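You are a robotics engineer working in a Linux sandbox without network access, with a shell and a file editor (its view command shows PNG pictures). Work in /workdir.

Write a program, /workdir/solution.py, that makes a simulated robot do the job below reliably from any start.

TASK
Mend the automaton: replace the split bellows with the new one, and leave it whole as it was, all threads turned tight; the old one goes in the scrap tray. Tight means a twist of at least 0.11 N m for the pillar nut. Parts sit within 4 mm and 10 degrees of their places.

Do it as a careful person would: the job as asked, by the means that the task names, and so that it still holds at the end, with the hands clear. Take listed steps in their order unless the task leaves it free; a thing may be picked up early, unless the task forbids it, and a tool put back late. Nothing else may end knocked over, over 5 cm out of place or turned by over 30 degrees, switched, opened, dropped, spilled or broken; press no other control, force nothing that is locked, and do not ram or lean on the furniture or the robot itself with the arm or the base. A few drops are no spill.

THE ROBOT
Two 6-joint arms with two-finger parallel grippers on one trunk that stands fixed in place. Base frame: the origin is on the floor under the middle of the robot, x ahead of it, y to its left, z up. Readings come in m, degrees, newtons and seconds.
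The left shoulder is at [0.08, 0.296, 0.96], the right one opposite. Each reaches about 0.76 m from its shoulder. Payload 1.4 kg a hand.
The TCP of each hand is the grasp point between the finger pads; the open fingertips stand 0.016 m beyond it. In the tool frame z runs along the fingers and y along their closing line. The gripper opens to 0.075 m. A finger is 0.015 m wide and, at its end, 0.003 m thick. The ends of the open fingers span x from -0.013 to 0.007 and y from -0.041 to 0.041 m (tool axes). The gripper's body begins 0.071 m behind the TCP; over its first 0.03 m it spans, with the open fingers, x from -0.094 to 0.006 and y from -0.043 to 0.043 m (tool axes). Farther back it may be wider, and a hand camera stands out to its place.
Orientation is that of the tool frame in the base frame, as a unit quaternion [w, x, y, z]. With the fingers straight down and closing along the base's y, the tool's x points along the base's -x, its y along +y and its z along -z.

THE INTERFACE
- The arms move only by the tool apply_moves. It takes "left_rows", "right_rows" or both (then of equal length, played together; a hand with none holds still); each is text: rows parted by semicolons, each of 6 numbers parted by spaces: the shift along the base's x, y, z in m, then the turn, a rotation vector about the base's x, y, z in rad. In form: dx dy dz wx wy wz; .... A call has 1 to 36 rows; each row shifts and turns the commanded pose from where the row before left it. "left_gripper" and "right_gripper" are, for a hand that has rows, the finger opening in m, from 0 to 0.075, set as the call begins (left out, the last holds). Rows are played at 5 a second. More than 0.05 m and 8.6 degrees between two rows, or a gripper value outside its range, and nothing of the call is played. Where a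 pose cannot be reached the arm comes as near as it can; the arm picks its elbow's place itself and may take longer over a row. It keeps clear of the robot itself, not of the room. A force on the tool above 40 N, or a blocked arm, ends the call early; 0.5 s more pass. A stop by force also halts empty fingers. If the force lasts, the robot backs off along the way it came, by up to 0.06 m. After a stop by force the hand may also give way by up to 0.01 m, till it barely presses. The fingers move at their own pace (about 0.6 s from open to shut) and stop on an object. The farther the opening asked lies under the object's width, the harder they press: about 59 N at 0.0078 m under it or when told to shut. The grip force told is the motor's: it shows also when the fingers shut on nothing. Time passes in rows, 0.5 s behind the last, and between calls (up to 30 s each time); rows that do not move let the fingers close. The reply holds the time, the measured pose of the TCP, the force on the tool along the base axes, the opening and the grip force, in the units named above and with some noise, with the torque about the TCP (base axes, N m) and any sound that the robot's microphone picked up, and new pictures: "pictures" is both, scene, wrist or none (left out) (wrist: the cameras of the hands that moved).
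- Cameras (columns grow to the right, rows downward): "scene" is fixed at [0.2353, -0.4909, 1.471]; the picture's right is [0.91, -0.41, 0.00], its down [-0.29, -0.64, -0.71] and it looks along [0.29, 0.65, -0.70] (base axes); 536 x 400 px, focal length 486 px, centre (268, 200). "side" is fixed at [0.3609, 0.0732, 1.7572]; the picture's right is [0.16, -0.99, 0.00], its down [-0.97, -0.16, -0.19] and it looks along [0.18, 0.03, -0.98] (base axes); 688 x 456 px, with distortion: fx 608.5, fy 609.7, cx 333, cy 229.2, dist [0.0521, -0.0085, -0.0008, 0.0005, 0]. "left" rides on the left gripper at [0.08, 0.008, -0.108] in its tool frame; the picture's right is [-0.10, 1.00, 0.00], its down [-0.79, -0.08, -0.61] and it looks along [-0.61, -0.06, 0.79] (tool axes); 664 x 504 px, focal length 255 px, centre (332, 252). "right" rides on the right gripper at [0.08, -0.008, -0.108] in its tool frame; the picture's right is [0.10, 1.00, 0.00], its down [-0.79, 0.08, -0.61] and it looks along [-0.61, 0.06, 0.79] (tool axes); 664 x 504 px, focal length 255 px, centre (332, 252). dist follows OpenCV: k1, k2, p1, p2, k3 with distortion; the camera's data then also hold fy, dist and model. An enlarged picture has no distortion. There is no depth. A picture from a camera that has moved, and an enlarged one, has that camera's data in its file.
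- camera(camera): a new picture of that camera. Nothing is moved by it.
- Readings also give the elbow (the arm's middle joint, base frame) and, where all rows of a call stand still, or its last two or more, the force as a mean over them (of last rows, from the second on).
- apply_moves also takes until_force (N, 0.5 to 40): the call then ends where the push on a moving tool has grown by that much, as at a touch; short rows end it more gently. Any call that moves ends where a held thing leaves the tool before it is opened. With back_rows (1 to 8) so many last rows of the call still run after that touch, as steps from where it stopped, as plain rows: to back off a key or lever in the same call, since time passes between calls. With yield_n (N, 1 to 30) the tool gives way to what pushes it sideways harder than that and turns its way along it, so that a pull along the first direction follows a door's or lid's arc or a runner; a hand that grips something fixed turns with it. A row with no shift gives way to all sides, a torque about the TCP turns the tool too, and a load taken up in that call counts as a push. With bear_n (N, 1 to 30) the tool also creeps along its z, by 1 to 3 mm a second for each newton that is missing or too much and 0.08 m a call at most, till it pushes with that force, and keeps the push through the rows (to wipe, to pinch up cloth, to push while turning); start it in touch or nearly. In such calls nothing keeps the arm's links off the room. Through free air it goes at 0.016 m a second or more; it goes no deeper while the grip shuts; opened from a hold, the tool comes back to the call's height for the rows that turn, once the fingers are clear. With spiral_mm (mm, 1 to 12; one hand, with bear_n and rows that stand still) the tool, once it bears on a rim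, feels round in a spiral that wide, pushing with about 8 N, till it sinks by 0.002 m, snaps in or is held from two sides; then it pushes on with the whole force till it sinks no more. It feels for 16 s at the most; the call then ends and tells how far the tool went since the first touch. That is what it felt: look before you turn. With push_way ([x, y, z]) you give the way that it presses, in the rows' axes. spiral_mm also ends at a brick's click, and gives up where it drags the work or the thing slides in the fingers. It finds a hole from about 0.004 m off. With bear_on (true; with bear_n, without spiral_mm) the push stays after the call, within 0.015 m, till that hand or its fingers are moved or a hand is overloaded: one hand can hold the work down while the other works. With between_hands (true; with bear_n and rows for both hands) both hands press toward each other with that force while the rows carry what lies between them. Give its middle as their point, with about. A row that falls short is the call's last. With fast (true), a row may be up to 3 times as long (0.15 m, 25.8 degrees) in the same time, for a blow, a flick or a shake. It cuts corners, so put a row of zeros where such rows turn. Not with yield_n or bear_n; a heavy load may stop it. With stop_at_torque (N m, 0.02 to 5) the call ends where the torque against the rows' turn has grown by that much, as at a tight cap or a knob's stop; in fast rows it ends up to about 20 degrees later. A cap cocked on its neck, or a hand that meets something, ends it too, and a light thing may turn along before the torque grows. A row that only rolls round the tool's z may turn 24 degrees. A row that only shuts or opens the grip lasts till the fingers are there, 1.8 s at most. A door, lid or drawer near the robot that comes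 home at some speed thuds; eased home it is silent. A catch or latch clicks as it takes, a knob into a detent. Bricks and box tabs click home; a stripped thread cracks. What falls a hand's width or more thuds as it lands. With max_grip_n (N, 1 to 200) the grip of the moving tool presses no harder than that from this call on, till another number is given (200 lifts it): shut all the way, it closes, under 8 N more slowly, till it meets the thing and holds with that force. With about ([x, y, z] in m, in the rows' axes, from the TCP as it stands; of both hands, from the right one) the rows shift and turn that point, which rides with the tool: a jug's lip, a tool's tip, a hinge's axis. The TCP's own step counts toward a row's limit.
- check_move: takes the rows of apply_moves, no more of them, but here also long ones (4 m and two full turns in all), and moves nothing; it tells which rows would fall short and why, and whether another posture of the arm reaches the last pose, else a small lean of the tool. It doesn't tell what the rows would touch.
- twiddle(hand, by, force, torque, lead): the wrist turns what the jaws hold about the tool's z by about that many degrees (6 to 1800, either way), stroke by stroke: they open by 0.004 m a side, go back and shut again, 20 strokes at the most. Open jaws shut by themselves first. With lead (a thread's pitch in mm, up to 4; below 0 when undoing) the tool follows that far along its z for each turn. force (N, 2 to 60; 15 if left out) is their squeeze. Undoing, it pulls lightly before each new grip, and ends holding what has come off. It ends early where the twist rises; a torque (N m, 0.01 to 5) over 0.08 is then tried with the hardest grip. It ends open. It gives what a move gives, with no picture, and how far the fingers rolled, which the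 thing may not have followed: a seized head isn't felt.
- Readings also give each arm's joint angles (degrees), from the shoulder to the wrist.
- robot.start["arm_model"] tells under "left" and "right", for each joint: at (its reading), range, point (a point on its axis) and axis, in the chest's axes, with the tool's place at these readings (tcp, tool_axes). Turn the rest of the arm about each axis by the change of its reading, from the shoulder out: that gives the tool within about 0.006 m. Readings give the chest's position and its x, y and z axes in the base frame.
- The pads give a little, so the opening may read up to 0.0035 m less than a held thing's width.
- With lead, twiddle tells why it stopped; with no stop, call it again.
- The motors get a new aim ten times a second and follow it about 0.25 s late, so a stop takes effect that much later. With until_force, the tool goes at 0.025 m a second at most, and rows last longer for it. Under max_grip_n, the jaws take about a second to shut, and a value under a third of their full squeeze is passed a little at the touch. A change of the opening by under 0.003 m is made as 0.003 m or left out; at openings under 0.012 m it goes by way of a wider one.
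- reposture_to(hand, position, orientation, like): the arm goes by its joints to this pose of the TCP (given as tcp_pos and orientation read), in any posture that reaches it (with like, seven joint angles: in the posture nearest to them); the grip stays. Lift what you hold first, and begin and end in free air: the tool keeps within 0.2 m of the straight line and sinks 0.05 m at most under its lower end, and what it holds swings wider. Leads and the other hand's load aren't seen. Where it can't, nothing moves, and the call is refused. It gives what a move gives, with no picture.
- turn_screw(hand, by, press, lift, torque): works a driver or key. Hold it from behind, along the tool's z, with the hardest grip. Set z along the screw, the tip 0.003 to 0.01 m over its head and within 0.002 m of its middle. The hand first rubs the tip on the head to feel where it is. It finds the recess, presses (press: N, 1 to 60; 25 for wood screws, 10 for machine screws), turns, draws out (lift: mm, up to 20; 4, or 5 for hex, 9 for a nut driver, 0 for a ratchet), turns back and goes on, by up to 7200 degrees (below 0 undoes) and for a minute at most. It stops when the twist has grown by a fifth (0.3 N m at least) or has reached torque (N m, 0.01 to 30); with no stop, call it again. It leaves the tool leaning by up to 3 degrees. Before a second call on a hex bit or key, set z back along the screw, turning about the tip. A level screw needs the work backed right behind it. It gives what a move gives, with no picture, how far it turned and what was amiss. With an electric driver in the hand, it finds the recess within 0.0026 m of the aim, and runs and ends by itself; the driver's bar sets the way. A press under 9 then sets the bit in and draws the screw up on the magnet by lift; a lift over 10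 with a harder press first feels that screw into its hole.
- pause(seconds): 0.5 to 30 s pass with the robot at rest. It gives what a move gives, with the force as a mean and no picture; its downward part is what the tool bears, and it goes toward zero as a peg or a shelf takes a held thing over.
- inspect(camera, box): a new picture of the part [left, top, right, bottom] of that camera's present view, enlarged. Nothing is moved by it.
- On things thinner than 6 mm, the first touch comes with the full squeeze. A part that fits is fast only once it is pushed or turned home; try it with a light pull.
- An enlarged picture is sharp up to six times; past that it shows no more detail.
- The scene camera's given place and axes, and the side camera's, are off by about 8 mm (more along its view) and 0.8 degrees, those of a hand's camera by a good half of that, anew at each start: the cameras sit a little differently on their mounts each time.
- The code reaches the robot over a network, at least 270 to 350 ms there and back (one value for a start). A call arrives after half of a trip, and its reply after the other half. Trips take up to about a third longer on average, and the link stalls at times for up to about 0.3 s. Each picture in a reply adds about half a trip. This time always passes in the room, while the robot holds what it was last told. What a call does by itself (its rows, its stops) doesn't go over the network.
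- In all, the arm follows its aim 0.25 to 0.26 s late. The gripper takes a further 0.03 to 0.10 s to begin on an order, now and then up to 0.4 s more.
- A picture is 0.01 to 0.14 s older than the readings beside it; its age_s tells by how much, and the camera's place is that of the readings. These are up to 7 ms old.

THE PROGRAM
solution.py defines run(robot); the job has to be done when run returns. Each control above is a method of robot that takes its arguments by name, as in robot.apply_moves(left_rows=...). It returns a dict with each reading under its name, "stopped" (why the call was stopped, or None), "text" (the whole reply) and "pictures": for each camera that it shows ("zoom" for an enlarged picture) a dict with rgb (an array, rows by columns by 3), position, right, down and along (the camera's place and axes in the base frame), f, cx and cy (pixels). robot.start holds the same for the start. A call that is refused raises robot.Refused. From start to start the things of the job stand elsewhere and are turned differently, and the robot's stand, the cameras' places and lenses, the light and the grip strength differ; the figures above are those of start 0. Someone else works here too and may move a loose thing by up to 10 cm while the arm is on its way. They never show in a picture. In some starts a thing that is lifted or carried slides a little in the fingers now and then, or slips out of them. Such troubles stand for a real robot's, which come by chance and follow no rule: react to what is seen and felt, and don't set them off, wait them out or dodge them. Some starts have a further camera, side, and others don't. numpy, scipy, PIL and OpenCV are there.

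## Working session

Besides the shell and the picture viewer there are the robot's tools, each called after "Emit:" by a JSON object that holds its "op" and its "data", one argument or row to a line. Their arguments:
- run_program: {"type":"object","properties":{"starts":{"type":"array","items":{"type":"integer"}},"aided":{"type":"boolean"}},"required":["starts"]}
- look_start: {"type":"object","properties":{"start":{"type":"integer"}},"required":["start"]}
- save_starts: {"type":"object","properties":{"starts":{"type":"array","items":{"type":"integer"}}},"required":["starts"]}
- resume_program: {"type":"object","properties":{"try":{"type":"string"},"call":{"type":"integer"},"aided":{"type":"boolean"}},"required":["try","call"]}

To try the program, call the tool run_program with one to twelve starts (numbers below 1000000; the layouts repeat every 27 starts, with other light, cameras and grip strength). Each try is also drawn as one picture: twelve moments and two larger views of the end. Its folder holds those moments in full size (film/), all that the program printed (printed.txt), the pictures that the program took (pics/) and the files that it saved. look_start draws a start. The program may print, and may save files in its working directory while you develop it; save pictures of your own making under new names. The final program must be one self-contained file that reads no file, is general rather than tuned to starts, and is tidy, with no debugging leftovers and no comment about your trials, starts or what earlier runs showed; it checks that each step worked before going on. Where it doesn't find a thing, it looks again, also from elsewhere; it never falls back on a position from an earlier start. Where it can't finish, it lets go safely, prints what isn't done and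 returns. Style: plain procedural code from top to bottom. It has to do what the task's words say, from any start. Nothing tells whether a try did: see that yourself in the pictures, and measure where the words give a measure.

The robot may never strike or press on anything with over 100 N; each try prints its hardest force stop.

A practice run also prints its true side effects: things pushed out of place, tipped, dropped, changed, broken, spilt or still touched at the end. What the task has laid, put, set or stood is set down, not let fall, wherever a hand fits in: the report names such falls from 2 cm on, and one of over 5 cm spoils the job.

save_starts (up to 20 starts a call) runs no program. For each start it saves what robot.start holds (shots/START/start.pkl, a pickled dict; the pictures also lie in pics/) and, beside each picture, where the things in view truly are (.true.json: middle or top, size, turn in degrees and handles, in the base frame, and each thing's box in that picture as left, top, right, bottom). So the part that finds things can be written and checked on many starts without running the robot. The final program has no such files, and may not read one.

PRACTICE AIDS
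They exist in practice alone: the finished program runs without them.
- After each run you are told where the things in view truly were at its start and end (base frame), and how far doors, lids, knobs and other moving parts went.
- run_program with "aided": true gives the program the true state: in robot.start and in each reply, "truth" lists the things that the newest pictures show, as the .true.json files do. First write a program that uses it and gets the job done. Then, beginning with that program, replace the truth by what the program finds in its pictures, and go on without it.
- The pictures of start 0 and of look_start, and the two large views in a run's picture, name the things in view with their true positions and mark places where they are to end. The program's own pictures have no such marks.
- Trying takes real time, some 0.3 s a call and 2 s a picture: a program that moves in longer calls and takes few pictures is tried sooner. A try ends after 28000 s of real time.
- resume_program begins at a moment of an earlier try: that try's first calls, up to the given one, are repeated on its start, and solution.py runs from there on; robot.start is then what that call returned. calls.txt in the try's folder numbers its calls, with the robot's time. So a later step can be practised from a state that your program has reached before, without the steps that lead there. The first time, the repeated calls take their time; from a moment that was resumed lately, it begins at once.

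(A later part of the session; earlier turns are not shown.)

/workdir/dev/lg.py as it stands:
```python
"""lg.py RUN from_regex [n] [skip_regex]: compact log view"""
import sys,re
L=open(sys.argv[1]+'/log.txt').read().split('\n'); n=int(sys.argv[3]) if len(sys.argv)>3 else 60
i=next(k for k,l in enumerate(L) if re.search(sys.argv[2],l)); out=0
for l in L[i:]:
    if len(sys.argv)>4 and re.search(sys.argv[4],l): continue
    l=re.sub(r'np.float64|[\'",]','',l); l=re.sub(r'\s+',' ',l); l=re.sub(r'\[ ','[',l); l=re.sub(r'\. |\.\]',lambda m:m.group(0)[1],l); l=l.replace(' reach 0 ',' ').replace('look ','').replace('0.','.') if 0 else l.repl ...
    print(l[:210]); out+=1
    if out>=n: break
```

Emit:
{"op": "run_program", "data": {
  "starts": [54,55,56,58,60,62,64,66,67,69,71,73],
  "aided": true
}}

```text
start 54: the program ran to its end; ended at 1188 s after 513 calls; force stops 0; side effects: none; picture: runs/023_start54/film.png
truly, at the start (base frame, m): great wheel middle [0.538, 0.17, 0.772], turned -90.0 degrees; song pinion middle [0.519, 0.138, 0.774], turned -90.0 degrees; new bellows middle [0.635, 0.173, 0.765], turned 129.0 degrees; top plate middle [0.53, 0.14, 0.809], turned -90.0 degrees; pillar nut middle [0.53, 0.202, 0.811], turned -90.0 degrees; pillar nut middle [0.53, 0.078, 0.811], turned -90.0 degrees; clockwork finch middle [0.531, 0.152, 0.837], turned -90.0 degrees; split bellows middle [0.53, 0.104, 0.789], turned -90.0 degrees; scrap top [0.476, -0.131, 0.744], turned -54.0 degrees; movement bed middle [0.53, 0.14, 0.779], turned -90.0 degrees; scrap tray middle [0.476, -0.131, 0.751], turned -54.0 degrees; finch rest middle [0.554, 0.423, 0.749], turned -87.0 degrees
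truly, at the end (base frame, m): great wheel middle [0.537, 0.169, 0.772], turned -90.0 degrees; song pinion middle [0.518, 0.138, 0.774], turned -90.0 degrees; new bellows middle [0.635, 0.173, 0.765], turned 129.0 degrees; top plate middle [0.529, 0.142, 0.827], turned -90.0 degrees; pillar nut middle [0.541, 0.266, 0.752], turned -148.0 degrees; pillar nut middle [0.485, -0.011, 0.747], turned -177.0 degrees; clockwork finch middle [0.53, 0.154, 0.855], turned -90.0 degrees; split bellows middle [0.528, 0.104, 0.789], turned -90.0 degrees; scrap top [0.476, -0.131, 0.744], turned -54.0 degrees; scrap tray middle [0.476, -0.131, 0.751], turned -54.0 degrees; finch rest middle [0.554, 0.423, 0.749], turned -87.0 degrees; movement bed middle [0.529, 0.139, 0.779], turned -90.0 degrees
Trying again: the left nut has slipped out of the fingers.
Trying again: the plate has slipped out of the fingers.
Trying again: the bed can't be found.
Trying again: the bed can't be found.
Trying again: the bed can't be found.
Trying again: the bed can't be found.
Stopped: the bed can't be found. Not done: lift off the top plate; put the split bellows in the tray; put in the new bellows; put back the top plate; screw on the left nut; screw on the right nut.

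start 55: the program ran to its end; ended at 1753 s after 1003 calls; force stops 0; side effects: none; picture: runs/023_start55/film.png
truly, at the start (base frame, m): great wheel middle [0.438, 0.07, 0.772], turned -90.0 degrees; song pinion middle [0.419, 0.039, 0.774], turned -90.0 degrees; new bellows middle [0.566, -0.008, 0.765], turned 123.0 degrees; top plate middle [0.43, 0.04, 0.809], turned -90.0 degrees; pillar nut middle [0.43, 0.102, 0.811], turned -90.0 degrees; pillar nut middle [0.43, -0.022, 0.811], turned -90.0 degrees; clockwork finch middle [0.431, 0.052, 0.837], turned -90.0 degrees; split bellows middle [0.43, 0.004, 0.789], turned -90.0 degrees; scrap top [0.48, -0.212, 0.744], turned -68.0 degrees; movement bed middle [0.43, 0.04, 0.779], turned -90.0 degrees; finch rest middle [0.399, 0.261, 0.749], turned -116.0 degrees; scrap tray middle [0.48, -0.212, 0.751], turned -68.0 degrees
truly, at the end (base frame, m): great wheel middle [0.437, 0.069, 0.772], turned -91.0 degrees; song pinion middle [0.418, 0.037, 0.774], turned -91.0 degrees; new bellows middle [0.429, 0.003, 0.789], turned 89.0 degrees; top plate middle [0.429, 0.038, 0.809], turned -91.0 degrees; pillar nut middle [0.429, 0.101, 0.811], turned 71.0 degrees; pillar nut middle [0.428, -0.023, 0.811], turned 142.0 degrees; clockwork finch middle [0.43, 0.05, 0.837], turned -85.0 degrees; split bellows middle [0.485, -0.212, 0.769], turned -128.0 degrees; scrap top [0.48, -0.212, 0.744], turned -68.0 degrees; finch rest middle [0.399, 0.261, 0.749], turned -116.0 degrees; scrap tray middle [0.48, -0.212, 0.751], turned -68.0 degrees; movement bed middle [0.429, 0.039, 0.779], turned -91.0 degrees
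Trying again: the left nut won't go into its place.
Trying again: the left nut won't go into its place.
The bellows is changed and both nuts are tight.

start 56: the program ran to its end; ended at 1444 s after 635 calls; force stops 0; side effects: none; picture: runs/023_start56/film.png
truly, at the start (base frame, m): great wheel middle [0.438, 0.07, 0.772], turned -90.0 degrees; song pinion middle [0.419, 0.038, 0.774], turned -90.0 degrees; new bellows middle [0.495, 0.216, 0.765], turned 3.0 degrees; top plate middle [0.43, 0.04, 0.809], turned -90.0 degrees; pillar nut middle [0.43, 0.102, 0.811], turned -90.0 degrees; pillar nut middle [0.43, -0.022, 0.811], turned -90.0 degrees; clockwork finch middle [0.431, 0.052, 0.837], turned -90.0 degrees; split bellows middle [0.43, 0.004, 0.789], turned -90.0 degrees; scrap top [0.422, -0.25, 0.744], turned -75.0 degrees; finch rest middle [0.412, 0.282, 0.749], turned -106.0 degrees; movement bed middle [0.43, 0.04, 0.779], turned -90.0 degrees; scrap tray middle [0.422, -0.25, 0.751], turned -75.0 degrees; automaton leaflet middle [0.663, -0.004, 0.873], turned -95.0 degrees
truly, at the end (base frame, m): great wheel middle [0.436, 0.069, 0.772], turned -90.0 degrees; song pinion middle [0.417, 0.038, 0.774], turned -90.0 degrees; new bellows middle [0.495, 0.216, 0.765], turned 3.0 degrees; top plate middle [0.433, 0.039, 0.823], turned -91.0 degrees; pillar nut middle [0.38, 0.187, 0.747], turned 157.0 degrees; pillar nut middle [0.353, -0.093, 0.747], turned 155.0 degrees; clockwork finch middle [0.452, 0.051, 0.846], turned -90.0 degrees; split bellows middle [0.428, 0.004, 0.789], turned -90.0 degrees; scrap top [0.422, -0.25, 0.744], turned -75.0 degrees; scrap tray middle [0.422, -0.25, 0.751], turned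 -75.0 degrees; finch rest middle [0.412, 0.282, 0.749], turned -106.0 degrees; movement bed middle [0.428, 0.039, 0.779], turned -90.0 degrees
Trying again: the plate has slipped out of the fingers.
Trying again: the plate can't be found.
Trying again: the plate can't be found.
Trying again: the plate can't be found.
Trying again: the plate can't be found.
Stopped: the plate can't be found. Not done: lift off the top plate; put the split bellows in the tray; put in the new bellows; put back the top plate; screw on the left nut; screw on the right nut.

start 58: the program ran to its end; ended at 935 s after 499 calls; force stops 0; side effects: none; picture: runs/023_start58/film.png
truly, at the start (base frame, m): great wheel middle [0.538, 0.17, 0.772], turned -90.0 degrees; song pinion middle [0.519, 0.138, 0.774], turned -90.0 degrees; new bellows middle [0.602, 0.292, 0.765], turned -114.0 degrees; top plate middle [0.53, 0.14, 0.809], turned -90.0 degrees; pillar nut middle [0.53, 0.202, 0.811], turned -90.0 degrees; pillar nut middle [0.53, 0.078, 0.811], turned -90.0 degrees; clockwork finch middle [0.531, 0.152, 0.837], turned -90.0 degrees; split bellows middle [0.53, 0.104, 0.789], turned -90.0 degrees; scrap top [0.499, -0.168, 0.744], turned -106.0 degrees; finch rest middle [0.41, 0.369, 0.749], turned -85.0 degrees; movement bed middle [0.53, 0.14, 0.779], turned -90.0 degrees; scrap tray middle [0.499, -0.168, 0.751], turned -106.0 degrees
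truly, at the end (base frame, m): great wheel middle [0.536, 0.169, 0.772], turned -90.0 degrees; song pinion middle [0.518, 0.138, 0.774], turned -90.0 degrees; new bellows middle [0.529, 0.103, 0.789], turned -90.0 degrees; top plate middle [0.411, 0.147, 0.749], turned -86.0 degrees; pillar nut middle [0.506, 0.29, 0.747], turned 147.0 degrees; pillar nut middle [0.39, 0.063, 0.752], turned -178.0 degrees; clockwork finch middle [0.412, 0.159, 0.777], turned -86.0 degrees; split bellows middle [0.504, -0.167, 0.769], turned -106.0 degrees; scrap top [0.499, -0.168, 0.744], turned -106.0 degrees; finch rest middle [0.41, 0.369, 0.749], turned -85.0 degrees; scrap tray middle [0.499, -0.168, 0.751], turned -106.0 degrees; movement bed middle [0.528, 0.139, 0.779], turned -90.0 degrees
Trying again: the left nut has slipped out of the fingers.
Trying again: the right nut has slipped out of the fingers.
Trying again: the plate has slipped out of the fingers.
Stopped: the finch has come off the plate. Not done: put back the top plate; screw on the left nut; screw on the right nut.

start 60: the program ran to its end; ended at 1832 s after 1031 calls; force stops 0; side effects: none; picture: runs/023_start60/film.png
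truly, at the start (base frame, m): great wheel middle [0.438, 0.12, 0.772], turned -90.0 degrees; song pinion middle [0.419, 0.088, 0.774], turned -90.0 degrees; new bellows middle [0.473, 0.292, 0.765], turned 116.0 degrees; top plate middle [0.43, 0.09, 0.809], turned -90.0 degrees; pillar nut middle [0.43, 0.152, 0.811], turned -90.0 degrees; pillar nut middle [0.43, 0.028, 0.811], turned -90.0 degrees; clockwork finch middle [0.431, 0.102, 0.837], turned -90.0 degrees; split bellows middle [0.43, 0.054, 0.789], turned -90.0 degrees; scrap top [0.456, -0.204, 0.744], turned -64.0 degrees; finch rest middle [0.289, 0.312, 0.749], turned -117.0 degrees; movement bed middle [0.43, 0.09, 0.779], turned -90.0 degrees; scrap tray middle [0.456, -0.204, 0.751], turned -64.0 degrees
truly, at the end (base frame, m): great wheel middle [0.437, 0.121, 0.772], turned -90.0 degrees; song pinion middle [0.418, 0.089, 0.774], turned -90.0 degrees; new bellows middle [0.429, 0.055, 0.789], turned 90.0 degrees; top plate middle [0.429, 0.09, 0.809], turned -90.0 degrees; pillar nut middle [0.429, 0.153, 0.811], turned 117.0 degrees; pillar nut middle [0.43, 0.029, 0.811], turned 135.0 degrees; clockwork finch middle [0.43, 0.102, 0.837], turned -90.0 degrees; split bellows middle [0.465, -0.202, 0.766], turned 100.0 degrees; scrap top [0.456, -0.204, 0.744], turned -64.0 degrees; finch rest middle [0.289, 0.312, 0.749], turned -117.0 degrees; scrap tray middle [0.456, -0.204, 0.751], turned -64.0 degrees; movement bed middle [0.429, 0.091, 0.779], turned -90.0 degrees
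Trying again: the plate has slipped out of the fingers.
Trying again: the old bellows has slipped out of the fingers.
Trying again: the old bellows has slipped out of the fingers.
Trying again: the old bellows is not where it was.
Trying again: the plate won't go into its place.
Trying again: the plate has slipped out of the fingers.
The bellows is changed and both nuts are tight.

start 62: the program ran to its end; ended at 1835 s after 1058 calls; force stops 0; side effects: none; picture: runs/023_start62/film.png
truly, at the start (base frame, m): great wheel middle [0.438, 0.12, 0.772], turned -90.0 degrees; song pinion middle [0.419, 0.088, 0.774], turned -90.0 degrees; new bellows middle [0.504, 0.235, 0.765], turned 10.0 degrees; top plate middle [0.43, 0.09, 0.809], turned -90.0 degrees; pillar nut middle [0.43, 0.152, 0.811], turned -90.0 degrees; pillar nut middle [0.43, 0.028, 0.811], turned -90.0 degrees; clockwork finch middle [0.431, 0.102, 0.837], turned -90.0 degrees; split bellows middle [0.43, 0.054, 0.789], turned -90.0 degrees; scrap top [0.521, -0.211, 0.744], turned -66.0 degrees; finch rest middle [0.381, 0.249, 0.749], turned -121.0 degrees; movement bed middle [0.43, 0.09, 0.779], turned -90.0 degrees; scrap tray middle [0.521, -0.211, 0.751], turned -66.0 degrees
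truly, at the end (base frame, m): great wheel middle [0.434, 0.119, 0.772], turned -90.0 degrees; song pinion middle [0.415, 0.088, 0.774], turned -90.0 degrees; new bellows middle [0.426, 0.054, 0.789], turned -89.0 degrees; top plate middle [0.425, 0.089, 0.809], turned -90.0 degrees; pillar nut middle [0.426, 0.151, 0.811], turned -86.0 degrees; pillar nut middle [0.426, 0.027, 0.811], turned 155.0 degrees; clockwork finch middle [0.426, 0.101, 0.837], turned -90.0 degrees; split bellows middle [0.524, -0.212, 0.769], turned -126.0 degrees; scrap top [0.521, -0.211, 0.744], turned -66.0 degrees; finch rest middle [0.381, 0.249, 0.749], turned -121.0 degrees; movement bed middle [0.426, 0.089, 0.779], turned -90.0 degrees; scrap tray middle [0.521, -0.211, 0.751], turned -66.0 degrees
Trying again: the left nut has slipped out of the fingers.
Trying again: the plate has slipped out of the fingers.
Trying again: the new bellows has slipped out of the fingers.
Trying again: the new bellows has slipped out of the fingers.
Trying again: the left nut is not where it was.
Trying again: the left nut won't go into its place.
The bellows is changed and both nuts are tight.

start 64: the program ran to its end; ended at 1478 s after 763 calls; force stops 0; side effects: none; picture: runs/023_start64/film.png
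truly, at the start (base frame, m): great wheel middle [0.438, 0.12, 0.772], turned -90.0 degrees; song pinion middle [0.419, 0.088, 0.774], turned -90.0 degrees; new bellows middle [0.547, 0.197, 0.765], turned 46.0 degrees; top plate middle [0.43, 0.09, 0.809], turned -90.0 degrees; pillar nut middle [0.43, 0.152, 0.811], turned -90.0 degrees; pillar nut middle [0.43, 0.028, 0.811], turned -90.0 degrees; clockwork finch middle [0.431, 0.102, 0.837], turned -90.0 degrees; split bellows middle [0.43, 0.054, 0.789], turned -90.0 degrees; scrap top [0.455, -0.169, 0.744], turned -59.0 degrees; finch rest middle [0.286, 0.286, 0.749], turned -56.0 degrees; movement bed middle [0.43, 0.09, 0.779], turned -90.0 degrees; scrap tray middle [0.455, -0.169, 0.751], turned -59.0 degrees
truly, at the end (base frame, m): great wheel middle [0.435, 0.119, 0.772], turned -90.0 degrees; song pinion middle [0.416, 0.088, 0.774], turned -89.0 degrees; new bellows middle [0.428, 0.053, 0.789], turned 91.0 degrees; top plate middle [0.427, 0.089, 0.809], turned -90.0 degrees; pillar nut middle [0.426, 0.151, 0.811], turned 135.0 degrees; pillar nut middle [0.428, 0.027, 0.811], turned 125.0 degrees; clockwork finch middle [0.428, 0.101, 0.837], turned -90.0 degrees; split bellows middle [0.458, -0.168, 0.769], turned -119.0 degrees; scrap top [0.455, -0.169, 0.744], turned -59.0 degrees; finch rest middle [0.286, 0.286, 0.749], turned -56.0 degrees; scrap tray middle [0.455, -0.169, 0.751], turned -59.0 degrees; movement bed middle [0.427, 0.089, 0.779], turned -89.0 degrees
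The bellows is changed and both nuts are tight.

start 66: the program ran to its end; ended at 1095 s after 598 calls; force stops 0; side effects: none; picture: runs/023_start66/film.png
truly, at the start (base frame, m): great wheel middle [0.538, 0.12, 0.772], turned -90.0 degrees; song pinion middle [0.519, 0.088, 0.774], turned -90.0 degrees; new bellows middle [0.668, 0.172, 0.765], turned -118.0 degrees; top plate middle [0.53, 0.09, 0.809], turned -90.0 degrees; pillar nut middle [0.53, 0.152, 0.811], turned -90.0 degrees; pillar nut middle [0.53, 0.028, 0.811], turned -90.0 degrees; clockwork finch middle [0.531, 0.102, 0.837], turned -90.0 degrees; split bellows middle [0.53, 0.054, 0.789], turned -90.0 degrees; scrap top [0.576, -0.166, 0.744], turned -64.0 degrees; movement bed middle [0.53, 0.09, 0.779], turned -90.0 degrees; scrap tray middle [0.576, -0.166, 0.751], turned -64.0 degrees; finch rest middle [0.558, 0.326, 0.749], turned -74.0 degrees
truly, at the end (base frame, m): 
Trying again: the left nut has slipped out of the fingers.
Trying again: the left nut has slipped out of the fingers.
Trying again: the new bellows has slipped out of the fingers.
Trying again: the left arm was stopped on its way.
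Trying again: the plate has slipped out of the fingers.
Stopped: the finch has come off the plate. Not done: put back the top plate; screw on the left nut; screw on the right nut.

start 67: the program ran to its end; ended at 1130 s after 590 calls; force stops 0; side effects: none; picture: runs/023_start67/film.png
truly, at the start (base frame, m): great wheel middle [0.438, 0.12, 0.772], turned -90.0 degrees; song pinion middle [0.419, 0.088, 0.774], turned -90.0 degrees; new bellows middle [0.526, 0.229, 0.765], turned -100.0 degrees; top plate middle [0.43, 0.09, 0.809], turned -90.0 degrees; pillar nut middle [0.43, 0.152, 0.811], turned -90.0 degrees; pillar nut middle [0.43, 0.028, 0.811], turned -90.0 degrees; clockwork finch middle [0.431, 0.102, 0.837], turned -90.0 degrees; split bellows middle [0.43, 0.054, 0.789], turned -90.0 degrees; scrap top [0.458, -0.12, 0.744], turned -104.0 degrees; finch rest middle [0.313, 0.206, 0.749], turned -84.0 degrees; movement bed middle [0.43, 0.09, 0.779], turned -90.0 degrees; scrap tray middle [0.458, -0.12, 0.751], turned -104.0 degrees
truly, at the end (base frame, m): great wheel middle [0.439, 0.12, 0.772], turned -90.0 degrees; song pinion middle [0.42, 0.088, 0.774], turned -90.0 degrees; new bellows middle [0.432, 0.054, 0.789], turned -90.0 degrees; top plate middle [0.31, 0.057, 0.749], turned -90.0 degrees; pillar nut middle [0.43, 0.242, 0.747], turned 124.0 degrees; pillar nut middle [0.351, -0.041, 0.747], turned 137.0 degrees; clockwork finch middle [0.311, 0.068, 0.777], turned -88.0 degrees; split bellows middle [0.46, -0.12, 0.769], turned -104.0 degrees; scrap top [0.458, -0.12, 0.744], turned -104.0 degrees; finch rest middle [0.313, 0.206, 0.749], turned -84.0 degrees; scrap tray middle [0.458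, -0.12, 0.751], turned -104.0 degrees; movement bed middle [0.431, 0.09, 0.779], turned -90.0 degrees
Trying again: the new bellows has slipped out of the fingers.
Trying again: the plate has slipped out of the fingers.
Trying again: the plate has slipped out of the fingers.
Stopped: the finch has come off the plate. Not done: put back the top plate; screw on the left nut; screw on the right nut.

start 69: the program ran to its end; ended at 1453 s after 920 calls; force stops 0; side effects: none; picture: runs/023_start69/film.png
truly, at the start (base frame, m): great wheel middle [0.438, 0.07, 0.772], turned -90.0 degrees; song pinion middle [0.419, 0.038, 0.774], turned -90.0 degrees; new bellows middle [0.489, 0.236, 0.765], turned 23.0 degrees; top plate middle [0.43, 0.04, 0.809], turned -90.0 degrees; pillar nut middle [0.43, 0.102, 0.811], turned -90.0 degrees; pillar nut middle [0.43, -0.022, 0.811], turned -90.0 degrees; clockwork finch middle [0.431, 0.052, 0.837], turned -90.0 degrees; split bellows middle [0.43, 0.004, 0.789], turned -90.0 degrees; scrap top [0.416, -0.211, 0.744], turned -57.0 degrees; finch rest middle [0.333, 0.2, 0.749], turned -73.0 degrees; movement bed middle [0.43, 0.04, 0.779], turned -90.0 degrees; scrap tray middle [0.416, -0.211, 0.751], turned -57.0 degrees
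truly, at the end (base frame, m): great wheel middle [0.437, 0.07, 0.772], turned -90.0 degrees; song pinion middle [0.419, 0.038, 0.774], turned -90.0 degrees; new bellows middle [0.43, 0.004, 0.789], turned -89.0 degrees; top plate middle [0.43, 0.04, 0.809], turned -90.0 degrees; pillar nut middle [0.43, 0.192, 0.747], turned -19.0 degrees; pillar nut middle [0.353, -0.092, 0.747], turned 176.0 degrees; clockwork finch middle [0.431, 0.052, 0.837], turned -89.0 degrees; split bellows middle [0.418, -0.211, 0.769], turned -117.0 degrees; scrap top [0.416, -0.211, 0.744], turned -57.0 degrees; finch rest middle [0.333, 0.2, 0.749], turned -73.0 degrees; scrap tray middle [0.416, -0.211, 0.751], turned -57.0 degrees; movement bed middle [0.43, 0.04, 0.779], turned -89.0 degrees
Trying again: the left nut won't go into its place.
Trying again: the left nut has slipped out of the fingers.
Trying again: the left nut won't go into its place.
Trying again: the left nut has slipped out of the fingers.
Trying again: the left nut won't go into its place.
Stopped: the left nut won't go into its place. Not done: screw on the left nut; screw on the right nut.

start 71: the program ran to its end; ended at 915 s after 493 calls; force stops 0; side effects: none; picture: runs/023_start71/film.png
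truly, at the start (base frame, m): great wheel middle [0.488, 0.12, 0.772], turned -90.0 degrees; song pinion middle [0.469, 0.088, 0.774], turned -90.0 degrees; new bellows middle [0.619, 0.119, 0.765], turned -32.0 degrees; top plate middle [0.48, 0.09, 0.809], turned -90.0 degrees; pillar nut middle [0.48, 0.152, 0.811], turned -90.0 degrees; pillar nut middle [0.48, 0.028, 0.811], turned -90.0 degrees; clockwork finch middle [0.481, 0.102, 0.837], turned -90.0 degrees; split bellows middle [0.48, 0.054, 0.789], turned -90.0 degrees; scrap top [0.542, -0.224, 0.744], turned -114.0 degrees; finch rest middle [0.514, 0.298, 0.749], turned -121.0 degrees; movement bed middle [0.48, 0.09, 0.779], turned -90.0 degrees; scrap tray middle [0.542, -0.224, 0.751], turned -114.0 degrees
truly, at the end (base frame, m): great wheel middle [0.487, 0.12, 0.772], turned -89.0 degrees; song pinion middle [0.468, 0.088, 0.774], turned -89.0 degrees; new bellows middle [0.479, 0.054, 0.789], turned -89.0 degrees; top plate middle [0.352, 0.08, 0.749], turned -90.0 degrees; pillar nut middle [0.397, 0.221, 0.747], turned -171.0 degrees; pillar nut middle [0.45, -0.059, 0.747], turned -158.0 degrees; clockwork finch middle [0.353, 0.092, 0.777], turned -90.0 degrees; split bellows middle [0.548, -0.225, 0.769], turned -129.0 degrees; scrap top [0.542, -0.224, 0.744], turned -114.0 degrees; finch rest middle [0.514, 0.298, 0.749], turned -121.0 degrees; scrap tray middle [0.542, -0.224, 0.751], turned -114.0 degrees; movement bed middle [0.479, 0.089, 0.779], turned -89.0 degrees
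Trying again: the left nut has slipped out of the fingers.
Trying again: the plate has slipped out of the fingers.
Stopped: the finch has come off the plate. Not done: put back the top plate; screw on the left nut; screw on the right nut.

start 73: the program ran to its end; ended at 983 s after 546 calls; force stops 0; side effects: none; picture: runs/023_start73/film.png
truly, at the start (base frame, m): great wheel middle [0.488, 0.07, 0.772], turned -90.0 degrees; song pinion middle [0.469, 0.038, 0.774], turned -90.0 degrees; new bellows middle [0.501, 0.22, 0.765], turned -157.0 degrees; top plate middle [0.48, 0.04, 0.809], turned -90.0 degrees; pillar nut middle [0.48, 0.102, 0.811], turned -90.0 degrees; pillar nut middle [0.48, -0.022, 0.811], turned -90.0 degrees; clockwork finch middle [0.481, 0.052, 0.837], turned -90.0 degrees; split bellows middle [0.48, 0.004, 0.789], turned -90.0 degrees; scrap top [0.38, -0.275, 0.744], turned -128.0 degrees; scrap tray middle [0.38, -0.275, 0.751], turned -128.0 degrees; movement bed middle [0.48, 0.04, 0.779], turned -90.0 degrees; finch rest middle [0.468, 0.316, 0.749], turned -113.0 degrees
truly, at the end (base frame, m): great wheel middle [0.488, 0.07, 0.772], turned -90.0 degrees; song pinion middle [0.47, 0.038, 0.774], turned -90.0 degrees; new bellows middle [0.481, 0.004, 0.789], turned 90.0 degrees; top plate middle [0.353, 0.056, 0.749], turned -90.0 degrees; pillar nut middle [0.422, 0.176, 0.747], turned 72.0 degrees; pillar nut middle [0.457, -0.111, 0.747], turned -172.0 degrees; clockwork finch middle [0.354, 0.068, 0.777], turned -90.0 degrees; split bellows middle [0.381, -0.275, 0.769], turned -98.0 degrees; scrap top [0.38, -0.275, 0.744], turned -128.0 degrees; scrap tray middle [0.38,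 -0.275, 0.751], turned -128.0 degrees; finch rest middle [0.468, 0.316, 0.749], turned -113.0 degrees; movement bed middle [0.481, 0.04, 0.779], turned -90.0 degrees
Trying again: the right nut can't be turned.
Trying again: the right nut has slipped out of the fingers.
Trying again: the old bellows has slipped out of the fingers.
Trying again: the plate has slipped out of the fingers.
Stopped: the finch has come off the plate. Not done: put back the top plate; screw on the left nut; screw on the right nut.
```

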